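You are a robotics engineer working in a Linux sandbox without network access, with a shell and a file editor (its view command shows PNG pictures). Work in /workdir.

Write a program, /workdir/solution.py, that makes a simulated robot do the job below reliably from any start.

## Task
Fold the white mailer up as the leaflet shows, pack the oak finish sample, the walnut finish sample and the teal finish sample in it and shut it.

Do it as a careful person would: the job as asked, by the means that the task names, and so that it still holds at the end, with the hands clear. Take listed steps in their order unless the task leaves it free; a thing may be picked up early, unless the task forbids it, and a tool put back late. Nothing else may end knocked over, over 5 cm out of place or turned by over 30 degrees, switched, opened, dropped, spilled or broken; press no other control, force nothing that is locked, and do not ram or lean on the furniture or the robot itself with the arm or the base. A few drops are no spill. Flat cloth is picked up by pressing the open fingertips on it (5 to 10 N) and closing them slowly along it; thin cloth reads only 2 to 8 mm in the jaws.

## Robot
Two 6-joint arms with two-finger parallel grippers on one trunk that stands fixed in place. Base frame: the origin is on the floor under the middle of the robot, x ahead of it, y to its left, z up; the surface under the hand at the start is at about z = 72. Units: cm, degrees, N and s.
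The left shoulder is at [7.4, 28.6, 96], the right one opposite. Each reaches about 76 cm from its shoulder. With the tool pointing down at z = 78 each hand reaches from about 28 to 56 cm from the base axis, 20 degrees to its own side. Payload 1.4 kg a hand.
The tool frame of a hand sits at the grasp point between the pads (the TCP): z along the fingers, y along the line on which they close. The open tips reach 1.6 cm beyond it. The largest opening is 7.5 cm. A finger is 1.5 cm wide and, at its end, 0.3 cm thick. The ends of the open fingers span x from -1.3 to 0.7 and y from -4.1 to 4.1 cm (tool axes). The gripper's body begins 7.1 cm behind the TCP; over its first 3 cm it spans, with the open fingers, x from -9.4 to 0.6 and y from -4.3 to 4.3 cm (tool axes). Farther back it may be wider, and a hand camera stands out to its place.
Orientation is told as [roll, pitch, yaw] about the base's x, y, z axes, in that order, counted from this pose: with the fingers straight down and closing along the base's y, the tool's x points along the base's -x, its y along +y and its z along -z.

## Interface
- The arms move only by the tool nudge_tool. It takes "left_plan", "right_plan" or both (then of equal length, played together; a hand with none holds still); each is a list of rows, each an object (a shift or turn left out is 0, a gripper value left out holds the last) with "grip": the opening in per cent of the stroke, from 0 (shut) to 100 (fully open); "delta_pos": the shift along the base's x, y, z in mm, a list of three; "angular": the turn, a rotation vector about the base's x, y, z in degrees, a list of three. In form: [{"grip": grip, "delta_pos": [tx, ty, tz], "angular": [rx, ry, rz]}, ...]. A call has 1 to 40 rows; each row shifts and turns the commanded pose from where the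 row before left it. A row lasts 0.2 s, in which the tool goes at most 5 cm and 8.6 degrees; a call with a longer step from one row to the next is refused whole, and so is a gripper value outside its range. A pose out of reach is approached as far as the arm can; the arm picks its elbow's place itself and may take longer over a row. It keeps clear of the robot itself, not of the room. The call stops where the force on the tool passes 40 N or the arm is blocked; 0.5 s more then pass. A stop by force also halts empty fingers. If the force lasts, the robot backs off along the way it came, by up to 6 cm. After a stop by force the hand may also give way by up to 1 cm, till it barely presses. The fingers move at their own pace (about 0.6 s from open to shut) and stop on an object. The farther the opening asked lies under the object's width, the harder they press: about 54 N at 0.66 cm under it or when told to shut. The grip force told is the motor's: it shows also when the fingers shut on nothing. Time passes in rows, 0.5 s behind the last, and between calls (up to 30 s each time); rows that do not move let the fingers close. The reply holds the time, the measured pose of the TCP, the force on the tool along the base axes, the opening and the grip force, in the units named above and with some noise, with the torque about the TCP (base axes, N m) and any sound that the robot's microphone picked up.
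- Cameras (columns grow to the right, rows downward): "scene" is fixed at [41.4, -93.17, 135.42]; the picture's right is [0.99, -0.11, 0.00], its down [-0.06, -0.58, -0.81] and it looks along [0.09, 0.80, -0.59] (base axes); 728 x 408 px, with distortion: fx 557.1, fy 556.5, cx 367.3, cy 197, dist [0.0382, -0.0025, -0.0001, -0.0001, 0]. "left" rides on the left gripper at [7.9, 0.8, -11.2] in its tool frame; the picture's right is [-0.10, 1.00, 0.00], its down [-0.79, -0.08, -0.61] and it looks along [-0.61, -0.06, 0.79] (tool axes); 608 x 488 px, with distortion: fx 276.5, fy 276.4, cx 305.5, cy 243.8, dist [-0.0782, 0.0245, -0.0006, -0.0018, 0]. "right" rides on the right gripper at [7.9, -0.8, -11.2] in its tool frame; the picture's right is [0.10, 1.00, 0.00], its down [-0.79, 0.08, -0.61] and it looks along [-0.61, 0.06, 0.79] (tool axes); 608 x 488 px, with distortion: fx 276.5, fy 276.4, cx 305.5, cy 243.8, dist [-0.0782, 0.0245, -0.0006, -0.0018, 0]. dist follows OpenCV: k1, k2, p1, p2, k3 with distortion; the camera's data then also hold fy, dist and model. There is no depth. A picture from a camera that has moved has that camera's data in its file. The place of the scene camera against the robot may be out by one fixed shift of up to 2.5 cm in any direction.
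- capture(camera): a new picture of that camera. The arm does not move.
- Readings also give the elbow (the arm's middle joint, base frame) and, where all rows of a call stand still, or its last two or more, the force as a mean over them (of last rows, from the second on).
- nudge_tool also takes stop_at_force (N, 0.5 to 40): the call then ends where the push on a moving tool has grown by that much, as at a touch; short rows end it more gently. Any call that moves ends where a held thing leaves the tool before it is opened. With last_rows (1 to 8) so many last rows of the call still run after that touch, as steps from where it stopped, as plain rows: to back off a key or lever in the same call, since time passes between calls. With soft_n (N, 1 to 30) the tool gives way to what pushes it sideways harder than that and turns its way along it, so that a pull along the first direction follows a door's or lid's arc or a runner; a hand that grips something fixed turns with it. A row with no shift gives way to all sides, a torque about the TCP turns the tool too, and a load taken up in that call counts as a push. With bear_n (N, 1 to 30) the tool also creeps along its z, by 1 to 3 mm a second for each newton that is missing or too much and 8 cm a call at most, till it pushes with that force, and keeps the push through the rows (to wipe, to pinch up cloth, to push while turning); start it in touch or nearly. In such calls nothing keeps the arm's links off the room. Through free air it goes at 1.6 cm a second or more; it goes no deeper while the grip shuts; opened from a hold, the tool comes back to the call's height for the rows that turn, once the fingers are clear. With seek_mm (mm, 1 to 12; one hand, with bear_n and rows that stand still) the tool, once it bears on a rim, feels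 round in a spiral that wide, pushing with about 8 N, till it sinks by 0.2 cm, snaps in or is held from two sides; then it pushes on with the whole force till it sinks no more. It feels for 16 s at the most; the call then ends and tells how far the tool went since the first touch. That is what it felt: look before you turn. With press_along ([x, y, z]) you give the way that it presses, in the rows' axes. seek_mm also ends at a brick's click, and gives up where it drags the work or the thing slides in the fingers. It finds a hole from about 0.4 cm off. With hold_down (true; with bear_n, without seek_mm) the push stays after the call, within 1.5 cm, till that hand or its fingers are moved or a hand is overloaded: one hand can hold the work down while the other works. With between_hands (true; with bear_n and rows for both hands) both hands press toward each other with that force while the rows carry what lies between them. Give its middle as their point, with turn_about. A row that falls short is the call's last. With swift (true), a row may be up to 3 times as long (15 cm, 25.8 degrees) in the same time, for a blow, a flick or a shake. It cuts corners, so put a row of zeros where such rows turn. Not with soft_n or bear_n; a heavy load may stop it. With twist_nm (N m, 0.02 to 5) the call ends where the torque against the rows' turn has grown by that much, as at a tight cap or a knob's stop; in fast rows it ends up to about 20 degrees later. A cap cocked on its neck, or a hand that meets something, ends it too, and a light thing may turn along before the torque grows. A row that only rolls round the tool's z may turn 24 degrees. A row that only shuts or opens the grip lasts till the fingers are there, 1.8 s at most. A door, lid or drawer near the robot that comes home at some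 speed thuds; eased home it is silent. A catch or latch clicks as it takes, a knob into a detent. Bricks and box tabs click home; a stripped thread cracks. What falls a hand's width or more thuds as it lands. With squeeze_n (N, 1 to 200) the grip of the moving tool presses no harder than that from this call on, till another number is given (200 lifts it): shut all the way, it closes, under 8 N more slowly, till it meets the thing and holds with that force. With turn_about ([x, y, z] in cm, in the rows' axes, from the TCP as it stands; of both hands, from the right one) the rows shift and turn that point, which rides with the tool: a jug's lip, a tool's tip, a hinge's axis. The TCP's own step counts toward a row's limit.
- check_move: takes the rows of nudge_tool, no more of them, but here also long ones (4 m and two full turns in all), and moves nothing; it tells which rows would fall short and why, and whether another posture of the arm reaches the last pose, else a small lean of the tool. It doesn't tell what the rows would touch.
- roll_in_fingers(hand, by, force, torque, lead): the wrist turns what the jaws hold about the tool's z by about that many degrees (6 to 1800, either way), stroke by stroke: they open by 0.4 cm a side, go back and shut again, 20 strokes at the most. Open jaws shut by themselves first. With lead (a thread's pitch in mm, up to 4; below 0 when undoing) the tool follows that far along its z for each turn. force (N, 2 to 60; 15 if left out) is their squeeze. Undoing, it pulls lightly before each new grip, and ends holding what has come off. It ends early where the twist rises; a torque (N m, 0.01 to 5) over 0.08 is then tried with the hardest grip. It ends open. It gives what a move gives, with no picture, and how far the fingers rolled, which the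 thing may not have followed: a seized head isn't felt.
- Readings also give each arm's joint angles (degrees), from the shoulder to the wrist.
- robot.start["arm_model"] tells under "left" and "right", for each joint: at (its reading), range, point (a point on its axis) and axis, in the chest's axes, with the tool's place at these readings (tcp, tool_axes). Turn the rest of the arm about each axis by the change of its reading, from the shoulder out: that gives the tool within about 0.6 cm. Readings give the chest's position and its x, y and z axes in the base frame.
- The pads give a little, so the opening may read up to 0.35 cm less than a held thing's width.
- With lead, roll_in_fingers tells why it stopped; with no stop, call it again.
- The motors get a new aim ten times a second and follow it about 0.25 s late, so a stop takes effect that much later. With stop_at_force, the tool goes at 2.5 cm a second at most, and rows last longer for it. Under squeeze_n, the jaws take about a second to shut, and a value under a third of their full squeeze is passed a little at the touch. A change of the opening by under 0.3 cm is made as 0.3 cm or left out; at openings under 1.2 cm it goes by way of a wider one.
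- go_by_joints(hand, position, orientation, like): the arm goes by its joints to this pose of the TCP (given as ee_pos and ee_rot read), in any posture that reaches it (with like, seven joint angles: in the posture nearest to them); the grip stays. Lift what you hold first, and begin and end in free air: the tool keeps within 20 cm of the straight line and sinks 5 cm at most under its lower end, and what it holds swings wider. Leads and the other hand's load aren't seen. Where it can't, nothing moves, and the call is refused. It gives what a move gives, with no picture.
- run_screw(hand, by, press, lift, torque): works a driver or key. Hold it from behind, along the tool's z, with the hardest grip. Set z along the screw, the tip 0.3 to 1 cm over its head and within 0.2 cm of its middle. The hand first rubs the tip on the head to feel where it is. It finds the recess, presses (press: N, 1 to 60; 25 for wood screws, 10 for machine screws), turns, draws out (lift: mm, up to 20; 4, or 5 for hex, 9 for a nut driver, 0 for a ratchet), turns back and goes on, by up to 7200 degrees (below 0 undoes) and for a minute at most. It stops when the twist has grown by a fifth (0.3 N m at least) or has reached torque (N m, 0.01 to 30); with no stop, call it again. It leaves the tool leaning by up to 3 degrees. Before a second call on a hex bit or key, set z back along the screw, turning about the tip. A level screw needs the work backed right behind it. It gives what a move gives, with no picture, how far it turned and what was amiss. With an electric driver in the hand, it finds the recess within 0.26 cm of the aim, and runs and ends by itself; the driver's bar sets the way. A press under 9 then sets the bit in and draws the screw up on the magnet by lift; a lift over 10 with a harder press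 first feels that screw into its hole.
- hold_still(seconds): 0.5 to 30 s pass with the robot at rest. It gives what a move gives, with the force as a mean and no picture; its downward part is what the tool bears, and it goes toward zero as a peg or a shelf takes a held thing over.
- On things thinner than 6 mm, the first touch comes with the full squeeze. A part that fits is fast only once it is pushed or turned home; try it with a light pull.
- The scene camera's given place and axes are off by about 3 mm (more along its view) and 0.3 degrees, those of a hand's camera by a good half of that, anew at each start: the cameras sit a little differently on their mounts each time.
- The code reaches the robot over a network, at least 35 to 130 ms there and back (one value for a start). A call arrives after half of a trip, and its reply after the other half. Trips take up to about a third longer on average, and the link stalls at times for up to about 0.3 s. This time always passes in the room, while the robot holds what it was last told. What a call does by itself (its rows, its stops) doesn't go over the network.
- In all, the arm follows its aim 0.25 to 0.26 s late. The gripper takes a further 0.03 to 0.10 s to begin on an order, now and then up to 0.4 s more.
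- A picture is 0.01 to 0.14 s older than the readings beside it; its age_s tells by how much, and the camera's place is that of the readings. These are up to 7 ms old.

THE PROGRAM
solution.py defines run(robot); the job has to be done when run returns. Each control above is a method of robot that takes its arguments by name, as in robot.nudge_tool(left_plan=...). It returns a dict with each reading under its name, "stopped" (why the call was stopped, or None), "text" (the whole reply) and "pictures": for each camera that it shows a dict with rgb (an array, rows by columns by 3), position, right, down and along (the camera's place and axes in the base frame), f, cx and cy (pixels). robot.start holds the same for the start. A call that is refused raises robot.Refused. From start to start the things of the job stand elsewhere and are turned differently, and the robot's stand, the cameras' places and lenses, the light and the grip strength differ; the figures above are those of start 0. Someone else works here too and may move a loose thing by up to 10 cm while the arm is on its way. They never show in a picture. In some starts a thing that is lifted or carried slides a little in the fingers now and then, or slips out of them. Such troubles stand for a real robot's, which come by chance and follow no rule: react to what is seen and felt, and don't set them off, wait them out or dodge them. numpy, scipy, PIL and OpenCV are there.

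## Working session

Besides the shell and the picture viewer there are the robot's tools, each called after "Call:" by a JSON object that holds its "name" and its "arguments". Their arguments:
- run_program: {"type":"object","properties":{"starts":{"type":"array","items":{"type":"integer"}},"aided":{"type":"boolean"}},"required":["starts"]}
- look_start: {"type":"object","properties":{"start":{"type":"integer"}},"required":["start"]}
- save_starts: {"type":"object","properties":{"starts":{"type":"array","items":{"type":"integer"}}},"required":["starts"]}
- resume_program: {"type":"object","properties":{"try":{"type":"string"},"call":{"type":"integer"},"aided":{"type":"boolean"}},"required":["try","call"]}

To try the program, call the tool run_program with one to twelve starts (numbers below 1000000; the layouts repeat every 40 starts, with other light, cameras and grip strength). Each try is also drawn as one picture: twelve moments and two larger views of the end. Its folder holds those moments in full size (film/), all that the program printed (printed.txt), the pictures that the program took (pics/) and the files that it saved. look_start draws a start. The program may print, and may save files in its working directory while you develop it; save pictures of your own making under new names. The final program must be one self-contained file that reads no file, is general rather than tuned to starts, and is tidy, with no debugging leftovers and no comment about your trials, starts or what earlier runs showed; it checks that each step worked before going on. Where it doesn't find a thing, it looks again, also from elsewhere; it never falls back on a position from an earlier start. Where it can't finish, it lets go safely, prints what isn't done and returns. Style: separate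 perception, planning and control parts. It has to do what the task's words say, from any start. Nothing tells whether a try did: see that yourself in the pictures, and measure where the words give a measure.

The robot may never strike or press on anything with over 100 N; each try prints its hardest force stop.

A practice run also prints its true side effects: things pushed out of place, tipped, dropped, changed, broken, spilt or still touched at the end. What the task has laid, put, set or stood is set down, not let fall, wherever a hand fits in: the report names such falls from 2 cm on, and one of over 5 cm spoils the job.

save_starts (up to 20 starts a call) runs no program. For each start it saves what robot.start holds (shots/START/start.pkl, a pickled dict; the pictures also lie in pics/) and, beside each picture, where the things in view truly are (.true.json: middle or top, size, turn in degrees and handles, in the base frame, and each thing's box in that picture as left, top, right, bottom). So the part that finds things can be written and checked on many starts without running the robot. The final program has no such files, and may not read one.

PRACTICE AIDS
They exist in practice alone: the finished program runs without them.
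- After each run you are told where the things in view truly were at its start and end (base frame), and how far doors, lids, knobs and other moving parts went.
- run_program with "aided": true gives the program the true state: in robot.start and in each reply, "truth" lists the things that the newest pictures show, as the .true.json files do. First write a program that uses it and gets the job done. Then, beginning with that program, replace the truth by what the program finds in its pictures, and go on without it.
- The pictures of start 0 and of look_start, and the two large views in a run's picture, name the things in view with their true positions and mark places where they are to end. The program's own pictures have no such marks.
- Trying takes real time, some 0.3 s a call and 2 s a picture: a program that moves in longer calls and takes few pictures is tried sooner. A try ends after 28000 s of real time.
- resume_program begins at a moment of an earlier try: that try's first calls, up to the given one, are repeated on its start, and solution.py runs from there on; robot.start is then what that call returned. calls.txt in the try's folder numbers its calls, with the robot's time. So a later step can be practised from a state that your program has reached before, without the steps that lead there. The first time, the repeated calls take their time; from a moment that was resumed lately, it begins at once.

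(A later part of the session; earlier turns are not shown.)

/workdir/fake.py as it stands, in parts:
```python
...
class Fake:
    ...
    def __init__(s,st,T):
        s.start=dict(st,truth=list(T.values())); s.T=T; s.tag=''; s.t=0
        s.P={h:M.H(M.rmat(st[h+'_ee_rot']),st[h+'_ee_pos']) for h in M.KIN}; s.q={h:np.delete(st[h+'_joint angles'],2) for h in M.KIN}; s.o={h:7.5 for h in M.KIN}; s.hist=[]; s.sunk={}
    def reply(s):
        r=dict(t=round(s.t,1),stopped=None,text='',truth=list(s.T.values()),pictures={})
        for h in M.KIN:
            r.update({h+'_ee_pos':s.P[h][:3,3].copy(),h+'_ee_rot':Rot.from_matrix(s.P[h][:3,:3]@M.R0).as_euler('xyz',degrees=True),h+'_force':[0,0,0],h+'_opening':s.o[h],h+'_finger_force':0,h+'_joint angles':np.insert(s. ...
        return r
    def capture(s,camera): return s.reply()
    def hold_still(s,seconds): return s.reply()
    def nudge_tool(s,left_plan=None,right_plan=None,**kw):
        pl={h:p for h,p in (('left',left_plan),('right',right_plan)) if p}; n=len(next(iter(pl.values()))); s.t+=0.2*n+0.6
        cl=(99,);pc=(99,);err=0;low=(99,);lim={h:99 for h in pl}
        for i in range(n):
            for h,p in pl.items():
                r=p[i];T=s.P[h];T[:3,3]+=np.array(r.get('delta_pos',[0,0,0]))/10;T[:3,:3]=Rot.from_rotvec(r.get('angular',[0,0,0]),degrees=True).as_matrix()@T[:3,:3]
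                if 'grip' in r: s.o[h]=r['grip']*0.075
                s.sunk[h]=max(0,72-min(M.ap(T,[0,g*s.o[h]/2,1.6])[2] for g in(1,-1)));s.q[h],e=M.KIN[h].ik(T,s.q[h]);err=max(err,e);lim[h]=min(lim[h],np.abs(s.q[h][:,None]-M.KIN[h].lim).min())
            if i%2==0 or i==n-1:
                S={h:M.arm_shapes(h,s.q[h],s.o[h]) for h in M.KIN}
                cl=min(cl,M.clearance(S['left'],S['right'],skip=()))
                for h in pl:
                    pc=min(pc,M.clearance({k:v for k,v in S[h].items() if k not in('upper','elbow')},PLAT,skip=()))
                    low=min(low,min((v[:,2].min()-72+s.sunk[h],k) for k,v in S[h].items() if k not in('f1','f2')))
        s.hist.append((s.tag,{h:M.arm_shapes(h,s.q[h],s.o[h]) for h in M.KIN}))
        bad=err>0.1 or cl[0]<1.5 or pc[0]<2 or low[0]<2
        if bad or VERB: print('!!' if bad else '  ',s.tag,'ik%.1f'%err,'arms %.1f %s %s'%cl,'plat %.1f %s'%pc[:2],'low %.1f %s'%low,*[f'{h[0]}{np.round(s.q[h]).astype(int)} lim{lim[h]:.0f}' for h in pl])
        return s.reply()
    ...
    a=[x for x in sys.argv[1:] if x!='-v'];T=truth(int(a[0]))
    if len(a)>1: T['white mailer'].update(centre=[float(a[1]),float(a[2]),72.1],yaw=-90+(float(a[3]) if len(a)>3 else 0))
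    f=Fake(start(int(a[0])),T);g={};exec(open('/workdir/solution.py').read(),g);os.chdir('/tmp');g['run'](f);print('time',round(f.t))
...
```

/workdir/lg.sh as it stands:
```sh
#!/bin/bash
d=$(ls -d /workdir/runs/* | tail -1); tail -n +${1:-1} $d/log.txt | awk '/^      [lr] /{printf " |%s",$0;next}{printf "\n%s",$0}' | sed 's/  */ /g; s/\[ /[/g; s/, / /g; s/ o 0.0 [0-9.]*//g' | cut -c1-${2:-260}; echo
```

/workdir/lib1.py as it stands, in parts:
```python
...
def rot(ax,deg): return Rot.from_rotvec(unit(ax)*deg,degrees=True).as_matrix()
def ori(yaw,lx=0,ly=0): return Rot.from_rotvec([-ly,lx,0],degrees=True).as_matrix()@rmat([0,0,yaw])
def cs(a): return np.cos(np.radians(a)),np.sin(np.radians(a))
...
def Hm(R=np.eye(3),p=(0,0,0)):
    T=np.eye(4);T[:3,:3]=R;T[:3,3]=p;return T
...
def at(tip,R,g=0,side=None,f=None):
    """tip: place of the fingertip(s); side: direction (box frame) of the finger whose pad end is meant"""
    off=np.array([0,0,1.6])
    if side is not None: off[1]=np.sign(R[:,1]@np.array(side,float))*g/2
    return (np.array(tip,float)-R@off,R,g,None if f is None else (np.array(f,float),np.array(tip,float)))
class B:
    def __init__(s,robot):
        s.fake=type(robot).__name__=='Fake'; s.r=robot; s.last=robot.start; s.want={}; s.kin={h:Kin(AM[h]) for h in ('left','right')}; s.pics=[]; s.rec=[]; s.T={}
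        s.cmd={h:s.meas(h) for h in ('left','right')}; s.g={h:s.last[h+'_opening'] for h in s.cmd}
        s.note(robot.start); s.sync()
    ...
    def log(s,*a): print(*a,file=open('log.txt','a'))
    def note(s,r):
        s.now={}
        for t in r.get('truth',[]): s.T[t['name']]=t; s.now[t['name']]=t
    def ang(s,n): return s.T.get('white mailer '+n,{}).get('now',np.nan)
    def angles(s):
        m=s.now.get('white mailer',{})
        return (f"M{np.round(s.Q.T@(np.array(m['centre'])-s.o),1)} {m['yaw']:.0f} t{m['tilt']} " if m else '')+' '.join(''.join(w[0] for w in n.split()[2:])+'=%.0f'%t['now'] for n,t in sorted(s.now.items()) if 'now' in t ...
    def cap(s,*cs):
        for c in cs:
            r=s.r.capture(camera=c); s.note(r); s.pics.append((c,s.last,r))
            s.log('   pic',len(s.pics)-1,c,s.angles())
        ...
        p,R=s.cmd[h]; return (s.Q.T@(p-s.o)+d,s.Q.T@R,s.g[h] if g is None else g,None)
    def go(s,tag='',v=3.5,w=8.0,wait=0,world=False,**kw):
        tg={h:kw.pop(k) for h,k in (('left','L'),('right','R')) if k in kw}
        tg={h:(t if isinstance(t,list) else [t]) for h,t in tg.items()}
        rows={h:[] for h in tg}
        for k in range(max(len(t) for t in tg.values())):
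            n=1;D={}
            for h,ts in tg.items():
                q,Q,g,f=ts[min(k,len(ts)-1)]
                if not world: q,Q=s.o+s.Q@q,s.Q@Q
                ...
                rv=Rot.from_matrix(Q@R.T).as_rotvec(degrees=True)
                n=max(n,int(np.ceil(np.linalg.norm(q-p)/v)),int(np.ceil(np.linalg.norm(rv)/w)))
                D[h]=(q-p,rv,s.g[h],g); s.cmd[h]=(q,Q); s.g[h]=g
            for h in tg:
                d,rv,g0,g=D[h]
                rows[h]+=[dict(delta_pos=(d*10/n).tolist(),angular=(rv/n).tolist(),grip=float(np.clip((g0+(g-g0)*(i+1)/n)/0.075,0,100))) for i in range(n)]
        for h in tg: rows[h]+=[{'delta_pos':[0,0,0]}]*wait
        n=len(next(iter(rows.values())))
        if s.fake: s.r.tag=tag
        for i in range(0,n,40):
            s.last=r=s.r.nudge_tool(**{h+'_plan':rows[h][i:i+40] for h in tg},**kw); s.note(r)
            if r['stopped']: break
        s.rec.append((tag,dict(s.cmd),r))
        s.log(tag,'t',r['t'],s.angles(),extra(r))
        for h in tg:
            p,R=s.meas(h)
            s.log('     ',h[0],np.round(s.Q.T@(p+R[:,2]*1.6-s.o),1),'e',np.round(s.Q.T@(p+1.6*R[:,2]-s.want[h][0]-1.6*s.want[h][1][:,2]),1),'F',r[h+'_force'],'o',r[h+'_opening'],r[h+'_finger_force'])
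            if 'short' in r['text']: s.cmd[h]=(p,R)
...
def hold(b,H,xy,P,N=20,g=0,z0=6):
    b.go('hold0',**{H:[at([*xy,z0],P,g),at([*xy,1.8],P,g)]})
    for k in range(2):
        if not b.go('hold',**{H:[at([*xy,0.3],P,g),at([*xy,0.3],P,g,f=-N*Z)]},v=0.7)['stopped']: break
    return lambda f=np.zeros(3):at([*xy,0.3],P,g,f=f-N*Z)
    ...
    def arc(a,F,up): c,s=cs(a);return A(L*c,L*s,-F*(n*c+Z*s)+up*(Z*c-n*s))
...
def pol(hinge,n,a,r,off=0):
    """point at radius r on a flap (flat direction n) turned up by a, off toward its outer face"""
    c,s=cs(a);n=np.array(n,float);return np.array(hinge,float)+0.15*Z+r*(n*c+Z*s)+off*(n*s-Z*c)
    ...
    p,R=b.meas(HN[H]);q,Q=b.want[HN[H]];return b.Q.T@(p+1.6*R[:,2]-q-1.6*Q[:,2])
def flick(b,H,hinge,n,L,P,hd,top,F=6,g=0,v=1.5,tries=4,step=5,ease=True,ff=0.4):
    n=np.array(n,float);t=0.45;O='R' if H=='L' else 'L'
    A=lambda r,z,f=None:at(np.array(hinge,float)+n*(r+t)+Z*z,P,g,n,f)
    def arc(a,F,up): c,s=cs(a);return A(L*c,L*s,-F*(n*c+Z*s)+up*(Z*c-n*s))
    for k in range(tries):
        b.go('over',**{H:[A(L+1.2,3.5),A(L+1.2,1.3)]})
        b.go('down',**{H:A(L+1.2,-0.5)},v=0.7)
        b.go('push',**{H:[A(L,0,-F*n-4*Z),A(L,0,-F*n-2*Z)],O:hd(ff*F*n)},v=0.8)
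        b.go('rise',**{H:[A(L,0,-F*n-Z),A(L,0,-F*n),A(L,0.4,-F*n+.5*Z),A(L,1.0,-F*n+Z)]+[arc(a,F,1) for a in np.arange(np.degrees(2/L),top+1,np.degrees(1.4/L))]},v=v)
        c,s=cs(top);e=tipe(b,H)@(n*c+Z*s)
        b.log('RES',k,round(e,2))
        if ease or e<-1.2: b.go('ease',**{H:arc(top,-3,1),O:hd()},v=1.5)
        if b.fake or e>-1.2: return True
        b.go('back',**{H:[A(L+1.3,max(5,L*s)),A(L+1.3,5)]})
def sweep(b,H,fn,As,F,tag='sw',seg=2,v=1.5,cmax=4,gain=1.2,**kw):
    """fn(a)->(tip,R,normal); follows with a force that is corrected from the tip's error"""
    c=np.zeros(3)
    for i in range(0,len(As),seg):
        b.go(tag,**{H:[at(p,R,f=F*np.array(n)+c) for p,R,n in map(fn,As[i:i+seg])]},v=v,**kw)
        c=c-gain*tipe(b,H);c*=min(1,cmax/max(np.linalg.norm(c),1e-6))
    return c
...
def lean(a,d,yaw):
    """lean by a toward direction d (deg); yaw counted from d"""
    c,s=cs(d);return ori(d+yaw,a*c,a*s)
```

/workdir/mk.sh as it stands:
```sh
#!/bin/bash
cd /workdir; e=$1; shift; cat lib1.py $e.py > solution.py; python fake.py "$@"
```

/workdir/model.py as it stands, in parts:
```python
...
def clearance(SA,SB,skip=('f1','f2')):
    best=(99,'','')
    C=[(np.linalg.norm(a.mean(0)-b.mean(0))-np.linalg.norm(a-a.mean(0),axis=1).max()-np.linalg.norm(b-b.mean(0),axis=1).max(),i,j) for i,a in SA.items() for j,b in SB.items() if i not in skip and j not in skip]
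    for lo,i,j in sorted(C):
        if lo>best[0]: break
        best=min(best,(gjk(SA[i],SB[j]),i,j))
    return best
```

View /workdir/runs/031_start21/film.png

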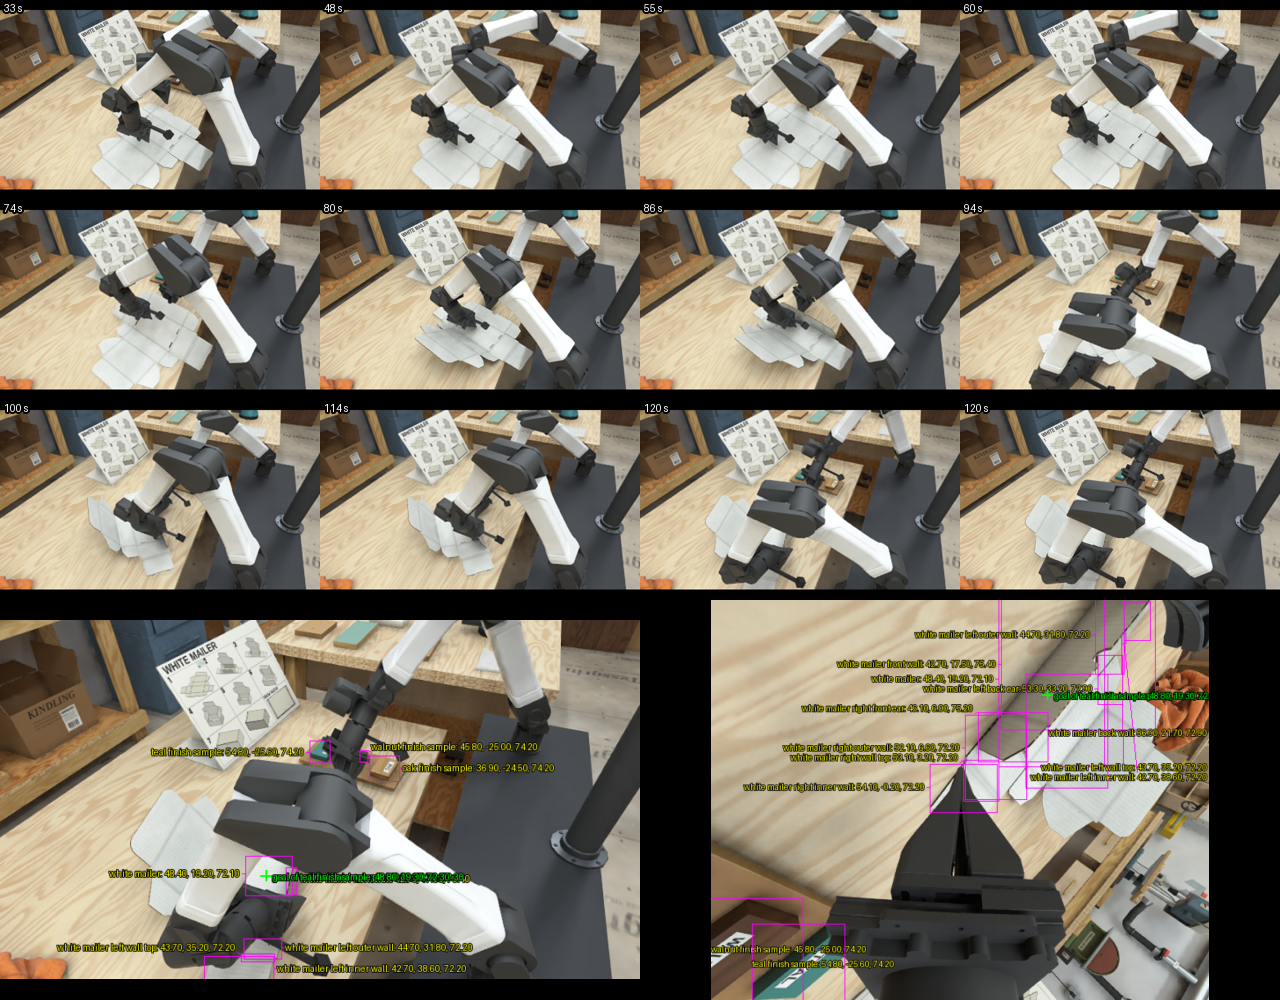

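```bash
cd /workdir
cat > blank.py <<'E'
def _rect(x0,x1,y0,y1): return [(x0,y0),(x1,y0),(x1,y1),(x0,y1)]
def _panels():
    P={'base':(None,None,None,_rect(-5.65,5.65,-9.83,9.83)),
       'fw':('base',(-1,0),5.65,_rect(-12.13,-5.65,-9.49,9.49)),
       'bw':('base',(1,0),5.65,_rect(5.65,12.12,-9.49,9.49)),
       'lid':('bw',(1,0),12.12,_rect(12.12,23.12,-8.75,8.75)),
       'tuck':('lid',(1,0),23.12,[(23.12,-8.35),(27.3,-8.35),(28.45,-7.85),(28.94,-6.7),(28.94,6.7),(28.45,7.85),(27.3,8.35),(23.12,8.35)])}
    for k,s in (('l',1),('r',-1)):
        ear=[(11.9,9.49),(11.8,12.1),(10.3,14.8),(6.4,14.8),(5.95,14.6),(5.9,9.49)]
        P[k+'fe']=('fw',(0,s),9.49,[(-x,s*y) for x,y in ear])
        P[k+'be']=('bw',(0,s),9.49,[(x,s*y) for x,y in ear])
        P[k+'ow']=('base',(0,s),9.83,_rect(-5.7,5.7,s*9.83,s*16.33))
        P[k+'wt']=(k+'ow',(0,s),16.33,_rect(-5.35,5.35,s*16.33,s*17.0))
        P[k+'iw']=(k+'wt',(0,s),17.0,[(-5.35,s*17.0),(5.35,s*17.0),(5.15,s*23.44),(-5.15,s*23.44)])
        P[k+'lw']=('lid',(0,s),8.75,[(x,s*y) for y,x in [(8.75,22.5),(14.35,20.6),(14.35,17.4),(13.5,15.2),(11.75,13.4),(10.2,12.65),(8.75,12.4)]])
    return P
PANELS=_panels()
def frames(A):
    T={'base':np.eye(4)}
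    for k,(par,n,d,_) in PANELS.items():
        if par:
            n=np.array([*n,0.]);R=rot(np.cross(n,[0,0,1]),A.get(k,0));p=n*d+[0,0,.15]
            T[k]=T[par]@Hm(R,p-R@p)
    return T
def slabs(A):
    T=frames(A)
    return {k:np.array([[x,y,z,1] for x,y in PANELS[k][3] for z in (0,.3)])@T[k][:3].T for k in T}
E
python - <<'E'
s=open('/workdir/fake.py').read()
s=s.replace("cl=(99,);pc","bc=(99,'','');cl=(99,);pc")
s=s.replace("                for h in pl:\n                    pc=","                for h in pl:\n                    if s.obst is not None: bc=min(bc,M.clearance({h[0]+'.'+k:v for k,v in S[h].items()},s.obst,skip=()))\n                    pc=")
s=s.replace("or low[0]<2\n","or low[0]<0.3 or bc[0]<0.7\n").replace("'low %.1f %s'%low,","'low %.1f %s'%low,'card %.1f %s %s'%bc if bc[0]<90 else '',")
s=s.replace("s.tag=''; s.t=0","s.tag=''; s.obst=None; s.t=0")
s=s.replace("def hold_still(s,seconds): return s.reply()","def hold_still(s,seconds): s.t+=seconds;return s.reply()")
s=s.replace("T['white mailer'].update(centre=[float(a[1]),float(a[2]),72.1],","T['white mailer'].update(tilt=0,centre=[float(a[1]),float(a[2]),72.1],")
open('/workdir/fake.py','w').write(s)
s=open('/workdir/lib1.py').read()
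s=s.replace("wait=0,world=False,**kw):","wait=0,world=False,free=None,**kw):")
s=s.replace("        if s.fake: s.r.tag=tag\n","        if s.fake: s.r.tag=tag; s.r.obst=None if free is None else {k:v@s.Q.T+s.o for k,v in slabs(s.A).items() if k not in free.split()}\n")
s=s.replace("s.want={};","s.want={}; s.A={};")
s=s.replace("def flick(b,H,hinge,n,L,P,hd,top,F=6,","def flick(b,H,hinge,n,L,P,hd,top,F=8,")
open('/workdir/lib1.py','w').write(s)
E
sed -i 's/cat lib1.py/cat lib1.py blank.py/' mk.sh
cat > e7.py <<'E'
def main(b):
    X=np.array([1.,0,0]);y=-3.5
    HL=lambda l:lean(l,8,-90)
    b.go('park',R=at([-15,y,7],ori(-130,0,0)),L=at([10.3,0,8],HL(57)))
    hd=hold(b,'L',(10.3,0),HL(57),12)
    if not flick(b,'R',[5.65,y,0],-X,17.78,ori(-130,4,0),hd,42,ff=0.2): return
    b.cap('scene')
    HB=[5.65,y,0];HF=[-5.65,y,0]
    P=lambda l:lean(l,170,90)
    b.go('out',R=[at([-14.5,y,12],P(10)),at([-15,y,3],P(35)),at([-13.5,y,1.0],P(42)),at([-10.7,y,1.2],P(42))],v=2.5)
    def up(a):
        c,s=cs(a);return pol(HB,-X,a,np.interp(a,[5,30,80,120],[16.3,16,12,9.5]),0.4),P(np.interp(a,[5,60,100,140],[42,55,55,48])),[s,0,c]
    b.go('up',R=[at(*up(a)[:2]) for a in np.arange(8,93,7)],v=2.5)
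    sweep(b,'R',up,np.arange(96,139,7),2.5,'up',seg=2)
    b.cap('scene');b.note(b.r.hold_still(seconds=14))
    b.go('dn',R=[at(*up(a)[:2]) for a in np.arange(131,70,-7)],v=2.5)
    b.cap('scene')
    lt=lambda a:at(pol([5.65,0,0],-X,a,np.interp(a,[0,50,90],[6.05,11,13]),-0.15),HL(np.interp(a,[0,40,90],[15,25,50])))
    b.go('rel',L=[at([10.3,0,0.3],HL(57)),at([10.5,0,4],HL(55)),lt(95)],v=2)
    As=np.arange(82,0,-7.)
    b.go('rock',L=[lt(a) for a in As],R=[at(up(a-9)[0]*[1,1,0]+Z*max(1.3,up(a-9)[0][2]),up(a-9)[1]) for a in As[:-1]]+[at([-10.6,y,1.3],P(42))],v=1.5)
    b.go('hold',L=[at([-.4,0,0.3],HL(15)),at([-.4,0,0.3],HL(15),f=-18*Z)],v=0.7)
    b.cap('scene');b.log('M',b.angles())
    def fw(a):
        c,s=cs(a);return pol(HF,-X,a,np.interp(a,[30,140],[5.2,4.8]),0.4),P(np.interp(a,[30,90,140],[42,45,35])),[s,0,c]
    sweep(b,'R',fw,np.arange(30,141,10),5,'fw')
    b.cap('scene');b.note(b.r.hold_still(seconds=12))
    b.go('rel',R=[at(*fw(a)[:2]) for a in np.arange(140,69,-10)]+[at([-11,y,6],P(40)),at([-13,y,12],P(20))],v=2.5)
    b.A=dict(fw=82,bw=80)
    b.go('rel',L=[at([-.4,0,0.3],HL(15)),at([-.6,0,3],HL(5)),at([-1,0,14],HL(0))],v=2.5,free='base')
    b.cap('scene','left','right')
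E
./mk.sh e7 21 40.7 11 75; ./mk.sh e7 21 43 22 80
```

```text
!! rel ik0.0 arms 6.3 m5 m5 plat 13.8 cam low 7.0 root card 0.0 l.rail bw l[28 40 74 66 90 21] lim22
time 77
!! park ik0.4 arms 15.0 f2 f1 plat 15.1 cam low 9.0 rail  l[-22  71  51  88  40 -39] lim0 r[39 74 28 79 90 89] lim9
!! over ik1.8 arms 19.8 elbow cam plat 15.4 fore low 9.0 root  r[41 88 11 84 93 91] lim0
!! down ik1.6 arms 20.2 elbow cam plat 14.9 fore low 7.7 root  r[41 91  8 83 93 91] lim3
!! push ik2.5 arms 16.8 elbow cam plat 13.9 fore low 2.2 rail  l[-21  85  48  75  46 -41] lim13 r[43 90  8 76 88 93] lim6
!! rise ik6.7 arms 14.5 elbow cam plat 14.2 fore low 8.6 root  r[46 80  8 88 90 95] lim0
!! ease ik6.3 arms 15.0 elbow cam plat 16.7 fore low 2.2 rail  l[-22  85  48  74  47 -41] lim14 r[44 78  8 88 93 95] lim0
!! out ik33.7 arms 17.4 elbow cam plat 12.0 fore low -13.7 root  r[ 36 118   2  88  67  61] lim0
!! up ik48.6 arms 22.8 f2 m5 plat 8.8 fore low -13.7 root  r[ 45 118   2  88  69  74] lim0
!! up ik48.7 arms 22.1 f2 m5 plat 8.3 fore low -13.6 root  r[ 47 118   2  88  71  73] lim0
!! up ik49.0 arms 21.3 f2 m5 plat 7.8 fore low -13.6 rail  r[ 48 118   2  88  74  74] lim0
!! up ik50.0 arms 8.7 rail f1 plat 7.5 fore low -13.5 rail  r[49 82 30 18 75 77] lim0
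!! up ik5.6 arms 8.5 rail f1 plat 14.7 cam low 8.7 rail  r[50 83 30 19 76 77] lim28
!! dn ik4.6 arms 9.0 rail f1 plat 12.8 fore low 9.8 rail  r[44 63 61  4 69 74] lim12
!! rel ik0.0 arms 1.5 rail f1 plat 15.6 cam low 8.2 rail  r[38 55 55 53 80 59] lim35
!! rel ik0.0 arms 7.0 rail rail plat 16.2 cam low 7.0 root card 0.0 l.rail bw l[13 36 80 63 90 11] lim25
time 78
```

```bash
cd /workdir && sed -i 's/HL=lambda l:lean(l,8,-90)/HL=lambda l:lean(l,np.interp(l,[15,50],[-4,5]),-90)/; s/HL(15)/HL(12)/g; s/\[15,25,50\]/[12,22,50]/' e7.py && ./mk.sh e7 21 40.7 11 75
```

```text
!! fw ik0.0 arms 1.0 rail f1 plat 13.8 cam low 7.2 rail  r[36 51 93  5 75 65] lim53
!! rel ik0.0 arms 0.4 rail f1 plat 11.9 cam low 8.2 rail  r[29 32 95 36 78 56] lim52
!! rel ik0.0 arms 5.3 m5 m5 plat 14.8 cam low 7.1 root card 0.6 l.rail bw l[29 41 73 66 90 10] lim22
time 77
```

```bash
cd /workdir && sed -i 's/\[30,90,140\],\[42,45,35\]/[30,90,140],[42,48,48]/' e7.py && ./mk.sh e7 21 40.7 11 75
```

```text
!! fw ik0.0 arms 1.2 rail f1 plat 12.9 cam low 5.2 rail  r[ 34  51 106 -18  69  68] lim50
!! rel ik0.0 arms 0.6 rail f1 plat 11.8 cam low 6.2 rail  r[29 32 95 36 78 56] lim50
!! rel ik0.0 arms 5.3 m5 m5 plat 14.8 cam low 7.1 root card 0.6 l.rail bw l[29 41 73 66 90 10] lim22
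time 77
```

Call:
{"name": "resume_program", "arguments": {"try": "027_start21", "call": 24, "aided": true}}

```text
start 21: the program ran to its end; ended at 83 s after 27 calls; force stops 0; side effects: sample mailer back is still touched; picture: runs/032_start21/film.png
truly, at the start (base frame, cm): white mailer middle [40.7, 5.3, 72.1], turned -67.0 degrees; oak finish sample middle [36.9, -24.5, 74.2], turned -94.0 degrees; white mailer inside top [41.0, 5.5, 72.3], turned -67.0 degrees; walnut finish sample middle [45.8, -25.0, 74.2], turned -94.0 degrees; teal finish sample middle [54.8, -25.6, 74.2], turned -94.0 degrees; white mailer front wall middle [32.5, 1.8, 72.1], turned to 0.0 degrees (shut 90.0, open 0.0); white mailer left front ear middle [27.9, 12.9, 72.1], turned to -0.0 degrees (shut 90.0, open 0.0); sample board middle [45.8, -25.0, 72.7], turned -94.0 degrees; white mailer right front ear middle [37.3, -9.2, 72.1], turned to -0.0 degrees (shut 90.0, open 0.0); white mailer left outer wall middle [35.5, 17.3, 72.1], turned to -0.0 degrees (shut 90.0, open 0.0); white mailer right inner wall middle [48.6, -13.3, 72.1], turned to 0.0 degrees (shut 90.0, open 0.0); white mailer left wall top middle [34.1, 20.6, 72.1], turned to 0.0 degrees (shut 90.0, open 0.0); white mailer right wall top middle [47.2, -10.0, 72.1], turned to 0.0 degrees (shut 90.0, open 0.0); white mailer right outer wall middle [45.8, -6.7, 72.1], turned to -0.0 degrees (shut 90.0, open 0.0); white mailer left inner wall middle [32.7, 23.9, 72.1], turned to 0.0 degrees (shut 90.0, open 0.0); white mailer back wall middle [48.9, 8.8, 72.1], turned to -0.0 degrees (shut 90.0, open 0.0)
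truly, at the end (base frame, cm): white mailer middle [40.7, 10.9, 72.2], turned -15.0 degrees; oak finish sample middle [36.9, -24.5, 74.2], turned -94.0 degrees; white mailer inside top [40.8, 11.3, 72.3], turned -15.0 degrees; walnut finish sample middle [45.8, -25.0, 74.2], turned -94.0 degrees; teal finish sample middle [54.8, -25.6, 74.2], turned -94.0 degrees; white mailer back wall middle [43.0, 19.5, 72.1], turned to 0.0 degrees (shut 90.0, open 0.0); white mailer lid middle [45.2, 28.0, 72.2], turned to 0.4 degrees (shut 90.0, open 0.0); white mailer front wall middle [38.5, 2.3, 72.2], turned to -0.1 degrees (shut 90.0, open 0.0); white mailer right front ear middle [50.1, -0.6, 72.2], turned to -0.0 degrees (shut 90.0, open 0.0); white mailer left back ear middle [31.3, 22.4, 72.2], turned to 0.1 degrees (shut 90.0, open 0.0); white mailer left lid wing middle [34.4, 30.8, 72.2], turned to 0.0 degrees (shut 90.0, open 0.0); white mailer right back ear middle [54.5, 16.4, 72.2], turned to 0.0 degrees (shut 90.0, open 0.0); white mailer right lid wing middle [55.9, 25.2, 72.2], turned to 0.0 degrees (shut 90.0, open 0.0); white mailer tuck flap middle [47.3, 36.1, 72.2], turned to 0.0 degrees (shut 90.0, open 0.0); white mailer left outer wall middle [28.0, 14.2, 72.2], turned to 0.1 degrees (shut 90.0, open 0.0); white mailer right outer wall middle [53.4, 7.6, 72.2], turned to 0.0 degrees (shut 90.0, open 0.0)
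truly, parts that move: white mailer front wall turns from 90 (shut) to 0 (open) degrees: 0 at the start, -0.1 to 0 on the way, -0.1 at the end; white mailer left front ear turns from 90 (shut) to 0 (open) degrees: -0 at the start, -0 to -0 on the way, 0 at the end; white mailer right front ear turns from 90 (shut) to 0 (open) degrees: -0 at the start, -0 to 0.1 on the way, -0 at the end; white mailer left outer wall turns from 90 (shut) to 0 (open) degrees: -0 at the start, -0 to 0.1 on the way, 0.1 at the end; white mailer right inner wall turns from 90 (shut) to 0 (open) degrees: 0 at the start, 0 to 0 on the way, 0 at the end; white mailer left wall top turns from 90 (shut) to 0 (open) degrees: 0 at the start, -0.2 to 0 on the way, -0.2 at the end; white mailer right wall top turns from 90 (shut) to 0 (open) degrees: 0 at the start, 0 to 0 on the way, -0 at the end; white mailer right outer wall turns from 90 (shut) to 0 (open) degrees: -0 at the start, -0 to 0.2 on the way, 0 at the end
```

```bash
cd /workdir && ./lg.sh 1 200 | grep -v -E '^(over|down|hold0|park| pic)'
```

```text
hold t 39.9 M[0. 0. 0.2] -15 t0 | l [10.4 -0.3 0.8] e [0.1 -0.3 0.5] F [1.7 0.9 13.2]
push t 44.8 M[0. 0. 0.2] -15 t0 | l [10.3 -0.3 0.9] e [0. -0.3 0.6] F [0.7 1.5 12.5] | r [-11.6 -3.8 0.3] e [1. -0.3 0.3] F [-1.9 -7.6 -0.5]
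rise t 48.1 M[0. 0. 0.2] -15 t0 l=0 | r [-4.5 -3.7 11.8] e [3.4 -0.2 -0.3] F [-1.9 -1.6 0.2]
RES 0 -2.73
ease t 49.3 M[0. 0. 0.2] -15 t0 l=0 | l [10.4 -0.3 0.8] e [0.1 -0.3 0.5] F [-0.8 0.3 13.7] | r [-8.7 -3.5 12.5] e [-0.7 -0. 0.6] F [1.0 0.1 -1.1]
back t 50.7 M[0. 0. 0.2] -15 t0 l=0 | r [-13.7 -3.8 5.4] e [0.2 -0.3 0.4] F [0.2 0.5 1.4]
push t 55.5 M[0. 0. 0.2] -15 t0 l=0 | l [10.4 -0.3 0.8] e [0.1 -0.3 0.5] F [1.5 0.5 12.2] | r [-11.6 -3.9 0.5] e [1. -0.4 0.5] F [0.3 -4.0 0.1]
rise t 58.8 M[0. 0. 0.2] -15 t0 | r [-4.3 -3.7 11.7] e [3.6 -0.2 -0.3] F [-2.1 -2.3 0.0]
RES 1 -2.9
ease t 60.1 M[0. 0. 0.2] -15 t0 | l [10.4 -0.4 0.8] e [0.1 -0.4 0.5] F [2.5 0.7 11.7] | r [-8.6 -3.5 12.5] e [-0.5 -0. 0.6] F [2.9 2.3 -0.4]
back t 61.5 M[0. 0. 0.2] -15 t0 | r [-13.7 -3.8 5.5] e [0.2 -0.3 0.5] F [-0.1 -0.1 1.2]
push t 66.4 M[0. 0. 0.2] -15 t0 | l [10.3 -0.3 0.8] e [0. -0.3 0.5] F [2.1 2.8 12.0] | r [-11.6 -4. 0.4] e [1. -0.5 0.4] F [0.3 -5.0 1.3]
rise t 69.7 M[-0.1 -0. 0.2] -15 t0 | r [-4.4 -3.8 11.9] e [3.5 -0.3 -0.2] F [-2.4 -2.7 0.4]
RES 2 -2.69
ease t 70.9 M[-0.1 -0. 0.2] -15 t0 | l [10.3 -0.4 0.8] e [0. -0.4 0.5] F [0.7 1.3 12.8] | r [-8.7 -3.4 12.6] e [-0.7 0.1 0.7] F [2.6 3.2 0.1]
back t 72.3 M[-0.1 -0. 0.2] -15 t0 | r [-14. -3.8 5.4] e [-0.1 -0.3 0.4] F [-1.9 -1.0 0.8]
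push t 77.0 M[-0.1 -0. 0.2] -15 t0 | l [10.3 -0.3 0.9] e [-0. -0.3 0.6] F [1.2 3.2 13.0] | r [-11.6 -3.9 0.4] e [0.9 -0.4 0.4] F [-2.1 -6.9 0.8]
rise t 80.3 M[-0.1 -0. 0.2] -15 t0 | r [-4.3 -3.8 11.7] e [3.6 -0.3 -0.3] F [-3.6 -2.2 -0.8]
RES 3 -2.84
ease t 81.5 M[-0.1 -0. 0.2] -15 t0 | l [10.3 -0.3 0.8] e [0. -0.3 0.5] F [-0.1 0.8 13.3] | r [-8.6 -3.4 12.5] e [-0.6 0.1 0.6] F [2.3 1.5 0.6]
back t 82.9 M[-0.1 -0. 0.2] -15 t0 | r [-13.6 -3.6 5.2] e [0.3 -0.1 0.2] F [-1.1 -1.2 0.5]
```

```bash
cd /workdir
cat > e5.py <<'E'
def trial(b,y,P,g,F,dn,gap,v,h=2.4):
    n=np.array([-1.,0,0]);t=0.4 if g==0 else 0;L=17.78;hinge=np.array([5.65,y,0])
    A=lambda r,z,f=None:at(hinge+n*(r+t)+Z*z,P,g,n,f)
    b.go('down',R=[A(L+gap,2.0),A(L+gap,-0.5)],v=0.9)
    b.go('push',R=A(L,0,-F*n-dn*Z),v=1.0)
    b.go('rise',R=A(L,h,-F*n+Z),v=v);o=L*cs(b.ang('back wall')+b.ang('front wall')*.36)[1]
    b.go('back',R=[A(L,0.8,-F*n/2),A(L+1,1.2),A(L+1,2)])
    return '%.1f'%o
def main(b):
    for g,yaw,lx,ly,F,dn,v in [(0,-135,4,0,5.5,4,1.5),(0,-135,4,0,4,3,1.5),(0,-135,4,0,2.8,2,1.5),(0,-135,4,0,7.5,6,1.5),(0,-135,4,0,5.5,4,0.5),(0,-135,4,0,5.5,4,3),(0,-135,12,0,5,4,1.5),(0,-135,-4,0,5,4,1.5),(0,-135,4,12,5,4,1.5),(0,-155,4,0,5,4,1.5),(0,-110,6,8,5,4,1.5),(7.5,-90,-10,6,5,4,1.5)]:
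        P=ori(yaw,lx,ly);o=[]
        for y,gap in ((-3.5,1.0),(-6,1.5),(3,0.7),(-3.5,1.3)):
            b.go('over',R=at([-14,y,4],P,g,[-1,0,0]))
            o.append(trial(b,y,P,g,F,dn,gap,v))
        b.log('RES',(g,yaw,lx,ly,F,dn,v),*o)
E
./mk.sh e5 21 40.7 11 75 | grep -v 'ik0.0 arms' | head
```

```text
!! over ik1.0 arms 0.0 f2 fore plat 15.0 rail low 10.4 root  r[ 41  39 101  44  92 118] lim0
!! down ik1.2 arms 0.0 f2 fore plat 15.0 cam low 7.8 root  r[ 41  46 100  37  92 118] lim0
!! push ik1.6 arms 0.0 f2 fore plat 15.1 cam low 7.8 root  r[ 43  47  97  34  90 118] lim0
!! rise ik1.6 arms 0.0 f2 fore plat 15.6 cam low 9.0 root  r[ 43  42  96  38  89 118] lim0
!! back ik1.5 arms 0.0 f2 fore plat 15.0 cam low 9.3 root  r[ 41  42 100  41  92 118] lim0
time 328
```

```bash
cd /workdir && sed -i 's/(0,-155,4/(0,-148,4/' e5.py && ./mk.sh e5 21 40.7 11 75 | grep -v 'ik0.0 arms' | head -3
```

```text
time 328
```

Call:
{"name": "resume_program", "arguments": {"try": "027_start21", "call": 27, "aided": true}}

```text
start 21: the program ran to its end; ended at 376 s after 240 calls; force stops 0; side effects: sample mailer back is still touched; picture: runs/033_start21/film.png
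truly, at the start (base frame, cm): white mailer middle [40.7, 5.3, 72.1], turned -67.0 degrees; oak finish sample middle [36.9, -24.5, 74.2], turned -94.0 degrees; white mailer inside top [41.0, 5.5, 72.3], turned -67.0 degrees; walnut finish sample middle [45.8, -25.0, 74.2], turned -94.0 degrees; teal finish sample middle [54.8, -25.6, 74.2], turned -94.0 degrees; white mailer front wall middle [32.5, 1.8, 72.1], turned to 0.0 degrees (shut 90.0, open 0.0); white mailer left front ear middle [27.9, 12.9, 72.1], turned to -0.0 degrees (shut 90.0, open 0.0); sample board middle [45.8, -25.0, 72.7], turned -94.0 degrees; white mailer right front ear middle [37.3, -9.2, 72.1], turned to -0.0 degrees (shut 90.0, open 0.0); white mailer left outer wall middle [35.5, 17.3, 72.1], turned to -0.0 degrees (shut 90.0, open 0.0); white mailer right inner wall middle [48.6, -13.3, 72.1], turned to 0.0 degrees (shut 90.0, open 0.0); white mailer left wall top middle [34.1, 20.6, 72.1], turned to 0.0 degrees (shut 90.0, open 0.0); white mailer right wall top middle [47.2, -10.0, 72.1], turned to 0.0 degrees (shut 90.0, open 0.0); white mailer right outer wall middle [45.8, -6.7, 72.1], turned to -0.0 degrees (shut 90.0, open 0.0); white mailer left inner wall middle [32.7, 23.9, 72.1], turned to 0.0 degrees (shut 90.0, open 0.0); white mailer back wall middle [48.9, 8.8, 72.1], turned to -0.0 degrees (shut 90.0, open 0.0)
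truly, at the end (base frame, cm): white mailer middle [40.7, 11.1, 72.2], turned -15.0 degrees; white mailer inside top [40.8, 11.4, 72.3], turned -15.0 degrees; walnut finish sample middle [45.8, -25.0, 74.2], turned -94.0 degrees; teal finish sample middle [54.8, -25.6, 74.2], turned -94.0 degrees; white mailer back wall middle [43.0, 19.7, 72.1], turned to -0.0 degrees (shut 90.0, open 0.0); white mailer front wall middle [38.4, 2.5, 72.2], turned to 0.9 degrees (shut 90.0, open 0.0); white mailer lid middle [45.2, 28.1, 72.2], turned to 0.3 degrees (shut 90.0, open 0.0); white mailer right front ear middle [50.1, -0.5, 72.2], turned to -0.1 degrees (shut 90.0, open 0.0); white mailer right back ear middle [54.6, 16.4, 72.2], turned to 0.1 degrees (shut 90.0, open 0.0); white mailer right lid wing middle [56.0, 25.3, 72.2], turned to 0.1 degrees (shut 90.0, open 0.0); white mailer left back ear middle [31.4, 22.6, 72.2], turned to 0.1 degrees (shut 90.0, open 0.0); white mailer left lid wing middle [34.5, 31.0, 72.2], turned to 0.1 degrees (shut 90.0, open 0.0); white mailer right outer wall middle [53.4, 7.7, 72.2], turned to 0.0 degrees (shut 90.0, open 0.0); white mailer tuck flap middle [47.4, 36.2, 72.2], turned to -0.0 degrees (shut 90.0, open 0.0); white mailer left front ear middle [26.9, 5.7, 72.2], turned to -0.1 degrees (shut 90.0, open 0.0); white mailer right wall top middle [56.8, 6.8, 72.2], turned to -0.1 degrees (shut 90.0, open 0.0)
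truly, parts that move: white mailer front wall turns from 90 (shut) to 0 (open) degrees: 0 at the start, 0 to 2.5 on the way, 0.9 at the end; white mailer left front ear turns from 90 (shut) to 0 (open) degrees: -0 at the start, -0.1 to -0 on the way, -0.1 at the end; white mailer right front ear turns from 90 (shut) to 0 (open) degrees: -0 at the start, -0.1 to 0.1 on the way, -0.1 at the end; white mailer left outer wall turns from 90 (shut) to 0 (open) degrees: -0 at the start, -0 to 0.1 on the way, 0.1 at the end; white mailer right inner wall turns from 90 (shut) to 0 (open) degrees: 0 at the start, 0 to 0 on the way, 0 at the end; white mailer left wall top turns from 90 (shut) to 0 (open) degrees: 0 at the start, 0 to 0 on the way, 0 at the end; white mailer right wall top turns from 90 (shut) to 0 (open) degrees: 0 at the start, -0.1 to 0 on the way, -0.1 at the end; white mailer right outer wall turns from 90 (shut) to 0 (open) degrees: -0 at the start, -0 to 0.1 on the way, 0 at the end
```

```bash
cd /workdir && ./lg.sh | grep -E 'RES|stopped|short'
```

```text
RES (0 -135 4 0 5.5 4 1.5) 2.3 2.4 2.2 2.3
RES (0 -135 4 0 4 3 1.5) 1.9 1.9 0.1 0.1
RES (0 -135 4 0 2.8 2 1.5) 0.1 0.1 0.1 0.1
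RES (0 -135 4 0 7.5 6 1.5) 2.3 2.4 2.3 2.5
RES (0 -135 4 0 5.5 4 0.5) 2.4 2.3 2.3 2.3
RES (0 -135 4 0 5.5 4 3) 2.3 2.2 2.3 2.3
RES (0 -135 12 0 5 4 1.5) 0.1 0.1 0.1 0.1
RES (0 -135 -4 0 5 4 1.5) 2.3 2.2 2.1 2.4
RES (0 -135 4 12 5 4 1.5) 2.0 2.1 2.1 2.0
RES (0 -148 4 0 5 4 1.5) 2.3 2.3 2.4 2.4
RES (0 -110 6 8 5 4 1.5) 2.2 2.3 2.3 2.0
RES (7.5 -90 -10 6 5 4 1.5) 2.4 2.4 2.4 2.4
```

```bash
cd /workdir
python - <<'E'
s=open('/workdir/lib1.py').read()
s=s.replace("top,F=8,","top,F=6.5,")
s=s.replace("{H:[A(L,0,-F*n-4*Z),A(L,0,-F*n-2*Z)],O:hd(ff*F*n)},v=0.8)","{H:A(L,0,-F*n-5*Z),O:hd(ff*F*n)},v=1.0)")
s=s.replace("[A(L,0,-F*n-Z),A(L,0,-F*n),A(L,0.4,-F*n+.5*Z),A(L,1.0,-F*n+Z)]+[arc(a,F,1) for a in np.arange(np.degrees(2/L),","[arc(a,F,1) for a in np.arange(np.degrees(2/L),")
open('/workdir/lib1.py','w').write(s)
E
sed -i 's/17.78,ori(-130,4,0)/17.78,ori(-132,-2,3)/' e7.py && ./mk.sh e7 21 40.7 11 75 | tail -1
```

```text
time 76
```

Call:
{"name": "resume_program", "arguments": {"try": "027_start21", "call": 24, "aided": true}}

```text
start 21: the program ran to its end; ended at 133 s after 48 calls; force stops 0; side effects: none; picture: runs/034_start21/film.png
truly, at the start (base frame, cm): white mailer middle [40.7, 5.3, 72.1], turned -67.0 degrees; oak finish sample middle [36.9, -24.5, 74.2], turned -94.0 degrees; white mailer inside top [41.0, 5.5, 72.3], turned -67.0 degrees; walnut finish sample middle [45.8, -25.0, 74.2], turned -94.0 degrees; teal finish sample middle [54.8, -25.6, 74.2], turned -94.0 degrees; white mailer front wall middle [32.5, 1.8, 72.1], turned to 0.0 degrees (shut 90.0, open 0.0); white mailer left front ear middle [27.9, 12.9, 72.1], turned to -0.0 degrees (shut 90.0, open 0.0); sample board middle [45.8, -25.0, 72.7], turned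 -94.0 degrees; white mailer right front ear middle [37.3, -9.2, 72.1], turned to -0.0 degrees (shut 90.0, open 0.0); white mailer left outer wall middle [35.5, 17.3, 72.1], turned to -0.0 degrees (shut 90.0, open 0.0); white mailer right inner wall middle [48.6, -13.3, 72.1], turned to 0.0 degrees (shut 90.0, open 0.0); white mailer left wall top middle [34.1, 20.6, 72.1], turned to 0.0 degrees (shut 90.0, open 0.0); white mailer right wall top middle [47.2, -10.0, 72.1], turned to 0.0 degrees (shut 90.0, open 0.0); white mailer right outer wall middle [45.8, -6.7, 72.1], turned to -0.0 degrees (shut 90.0, open 0.0); white mailer left inner wall middle [32.7, 23.9, 72.1], turned to 0.0 degrees (shut 90.0, open 0.0); white mailer back wall middle [48.9, 8.8, 72.1], turned to -0.0 degrees (shut 90.0, open 0.0)
truly, at the end (base frame, cm): white mailer middle [41.0, 11.8, 72.1], turned -11.0 degrees; oak finish sample middle [36.9, -24.5, 74.2], turned -94.0 degrees; white mailer inside top [41.0, 12.2, 72.3], turned -11.0 degrees; walnut finish sample middle [45.8, -25.0, 74.2], turned -94.0 degrees; teal finish sample middle [54.8, -25.6, 74.2], turned -94.0 degrees; white mailer front wall middle [39.4, 3.8, 74.2], turned to 40.4 degrees (shut 90.0, open 0.0); white mailer lid middle [43.0, 21.9, 83.2], turned to 0.3 degrees (shut 90.0, open 0.0); white mailer back wall middle [42.3, 18.6, 75.2], turned to 67.0 degrees (shut 90.0, open 0.0); white mailer right front ear middle [51.1, 1.5, 74.2], turned to -0.0 degrees (shut 90.0, open 0.0); white mailer tuck flap middle [43.6, 25.1, 90.9], turned to 0.0 degrees (shut 90.0, open 0.0); white mailer right lid wing middle [53.9, 19.7, 83.2], turned to 0.1 degrees (shut 90.0, open 0.0); white mailer left lid wing middle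 [32.1, 24.1, 83.2], turned to 0.1 degrees (shut 90.0, open 0.0); white mailer left front ear middle [27.6, 6.3, 74.2], turned to -0.0 degrees (shut 90.0, open 0.0); white mailer right back ear middle [54.1, 16.1, 75.0], turned to 0.0 degrees (shut 90.0, open 0.0); white mailer left back ear middle [30.6, 20.9, 75.0], turned to 0.0 degrees (shut 90.0, open 0.0); white mailer right outer wall middle [53.8, 9.2, 72.2], turned to 0.0 degrees (shut 90.0, open 0.0)
truly, parts that move: white mailer front wall turns from 90 (shut) to 0 (open) degrees: 0 at the start, 0 to 80.9 on the way, 40.4 at the end; white mailer left front ear turns from 90 (shut) to 0 (open) degrees: -0 at the start, -0 to -0 on the way, -0 at the end; white mailer right front ear turns from 90 (shut) to 0 (open) degrees: -0 at the start, -0 to 0.1 on the way, -0 at the end; white mailer left outer wall turns from 90 (shut) to 0 (open) degrees: -0 at the start, -0.1 to 0.4 on the way, 0.1 at the end; white mailer right inner wall turns from 90 (shut) to 0 (open) degrees: 0 at the start, 0 to 0 on the way, -0 at the end; white mailer left wall top turns from 90 (shut) to 0 (open) degrees: 0 at the start, -0.1 to 0 on the way, -0.1 at the end; white mailer right wall top turns from 90 (shut) to 0 (open) degrees: 0 at the start, 0 to 0 on the way, -0 at the end; white mailer right outer wall turns from 90 (shut) to 0 (open) degrees: -0 at the start, -0.1 to 0.3 on the way, 0 at the end
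```

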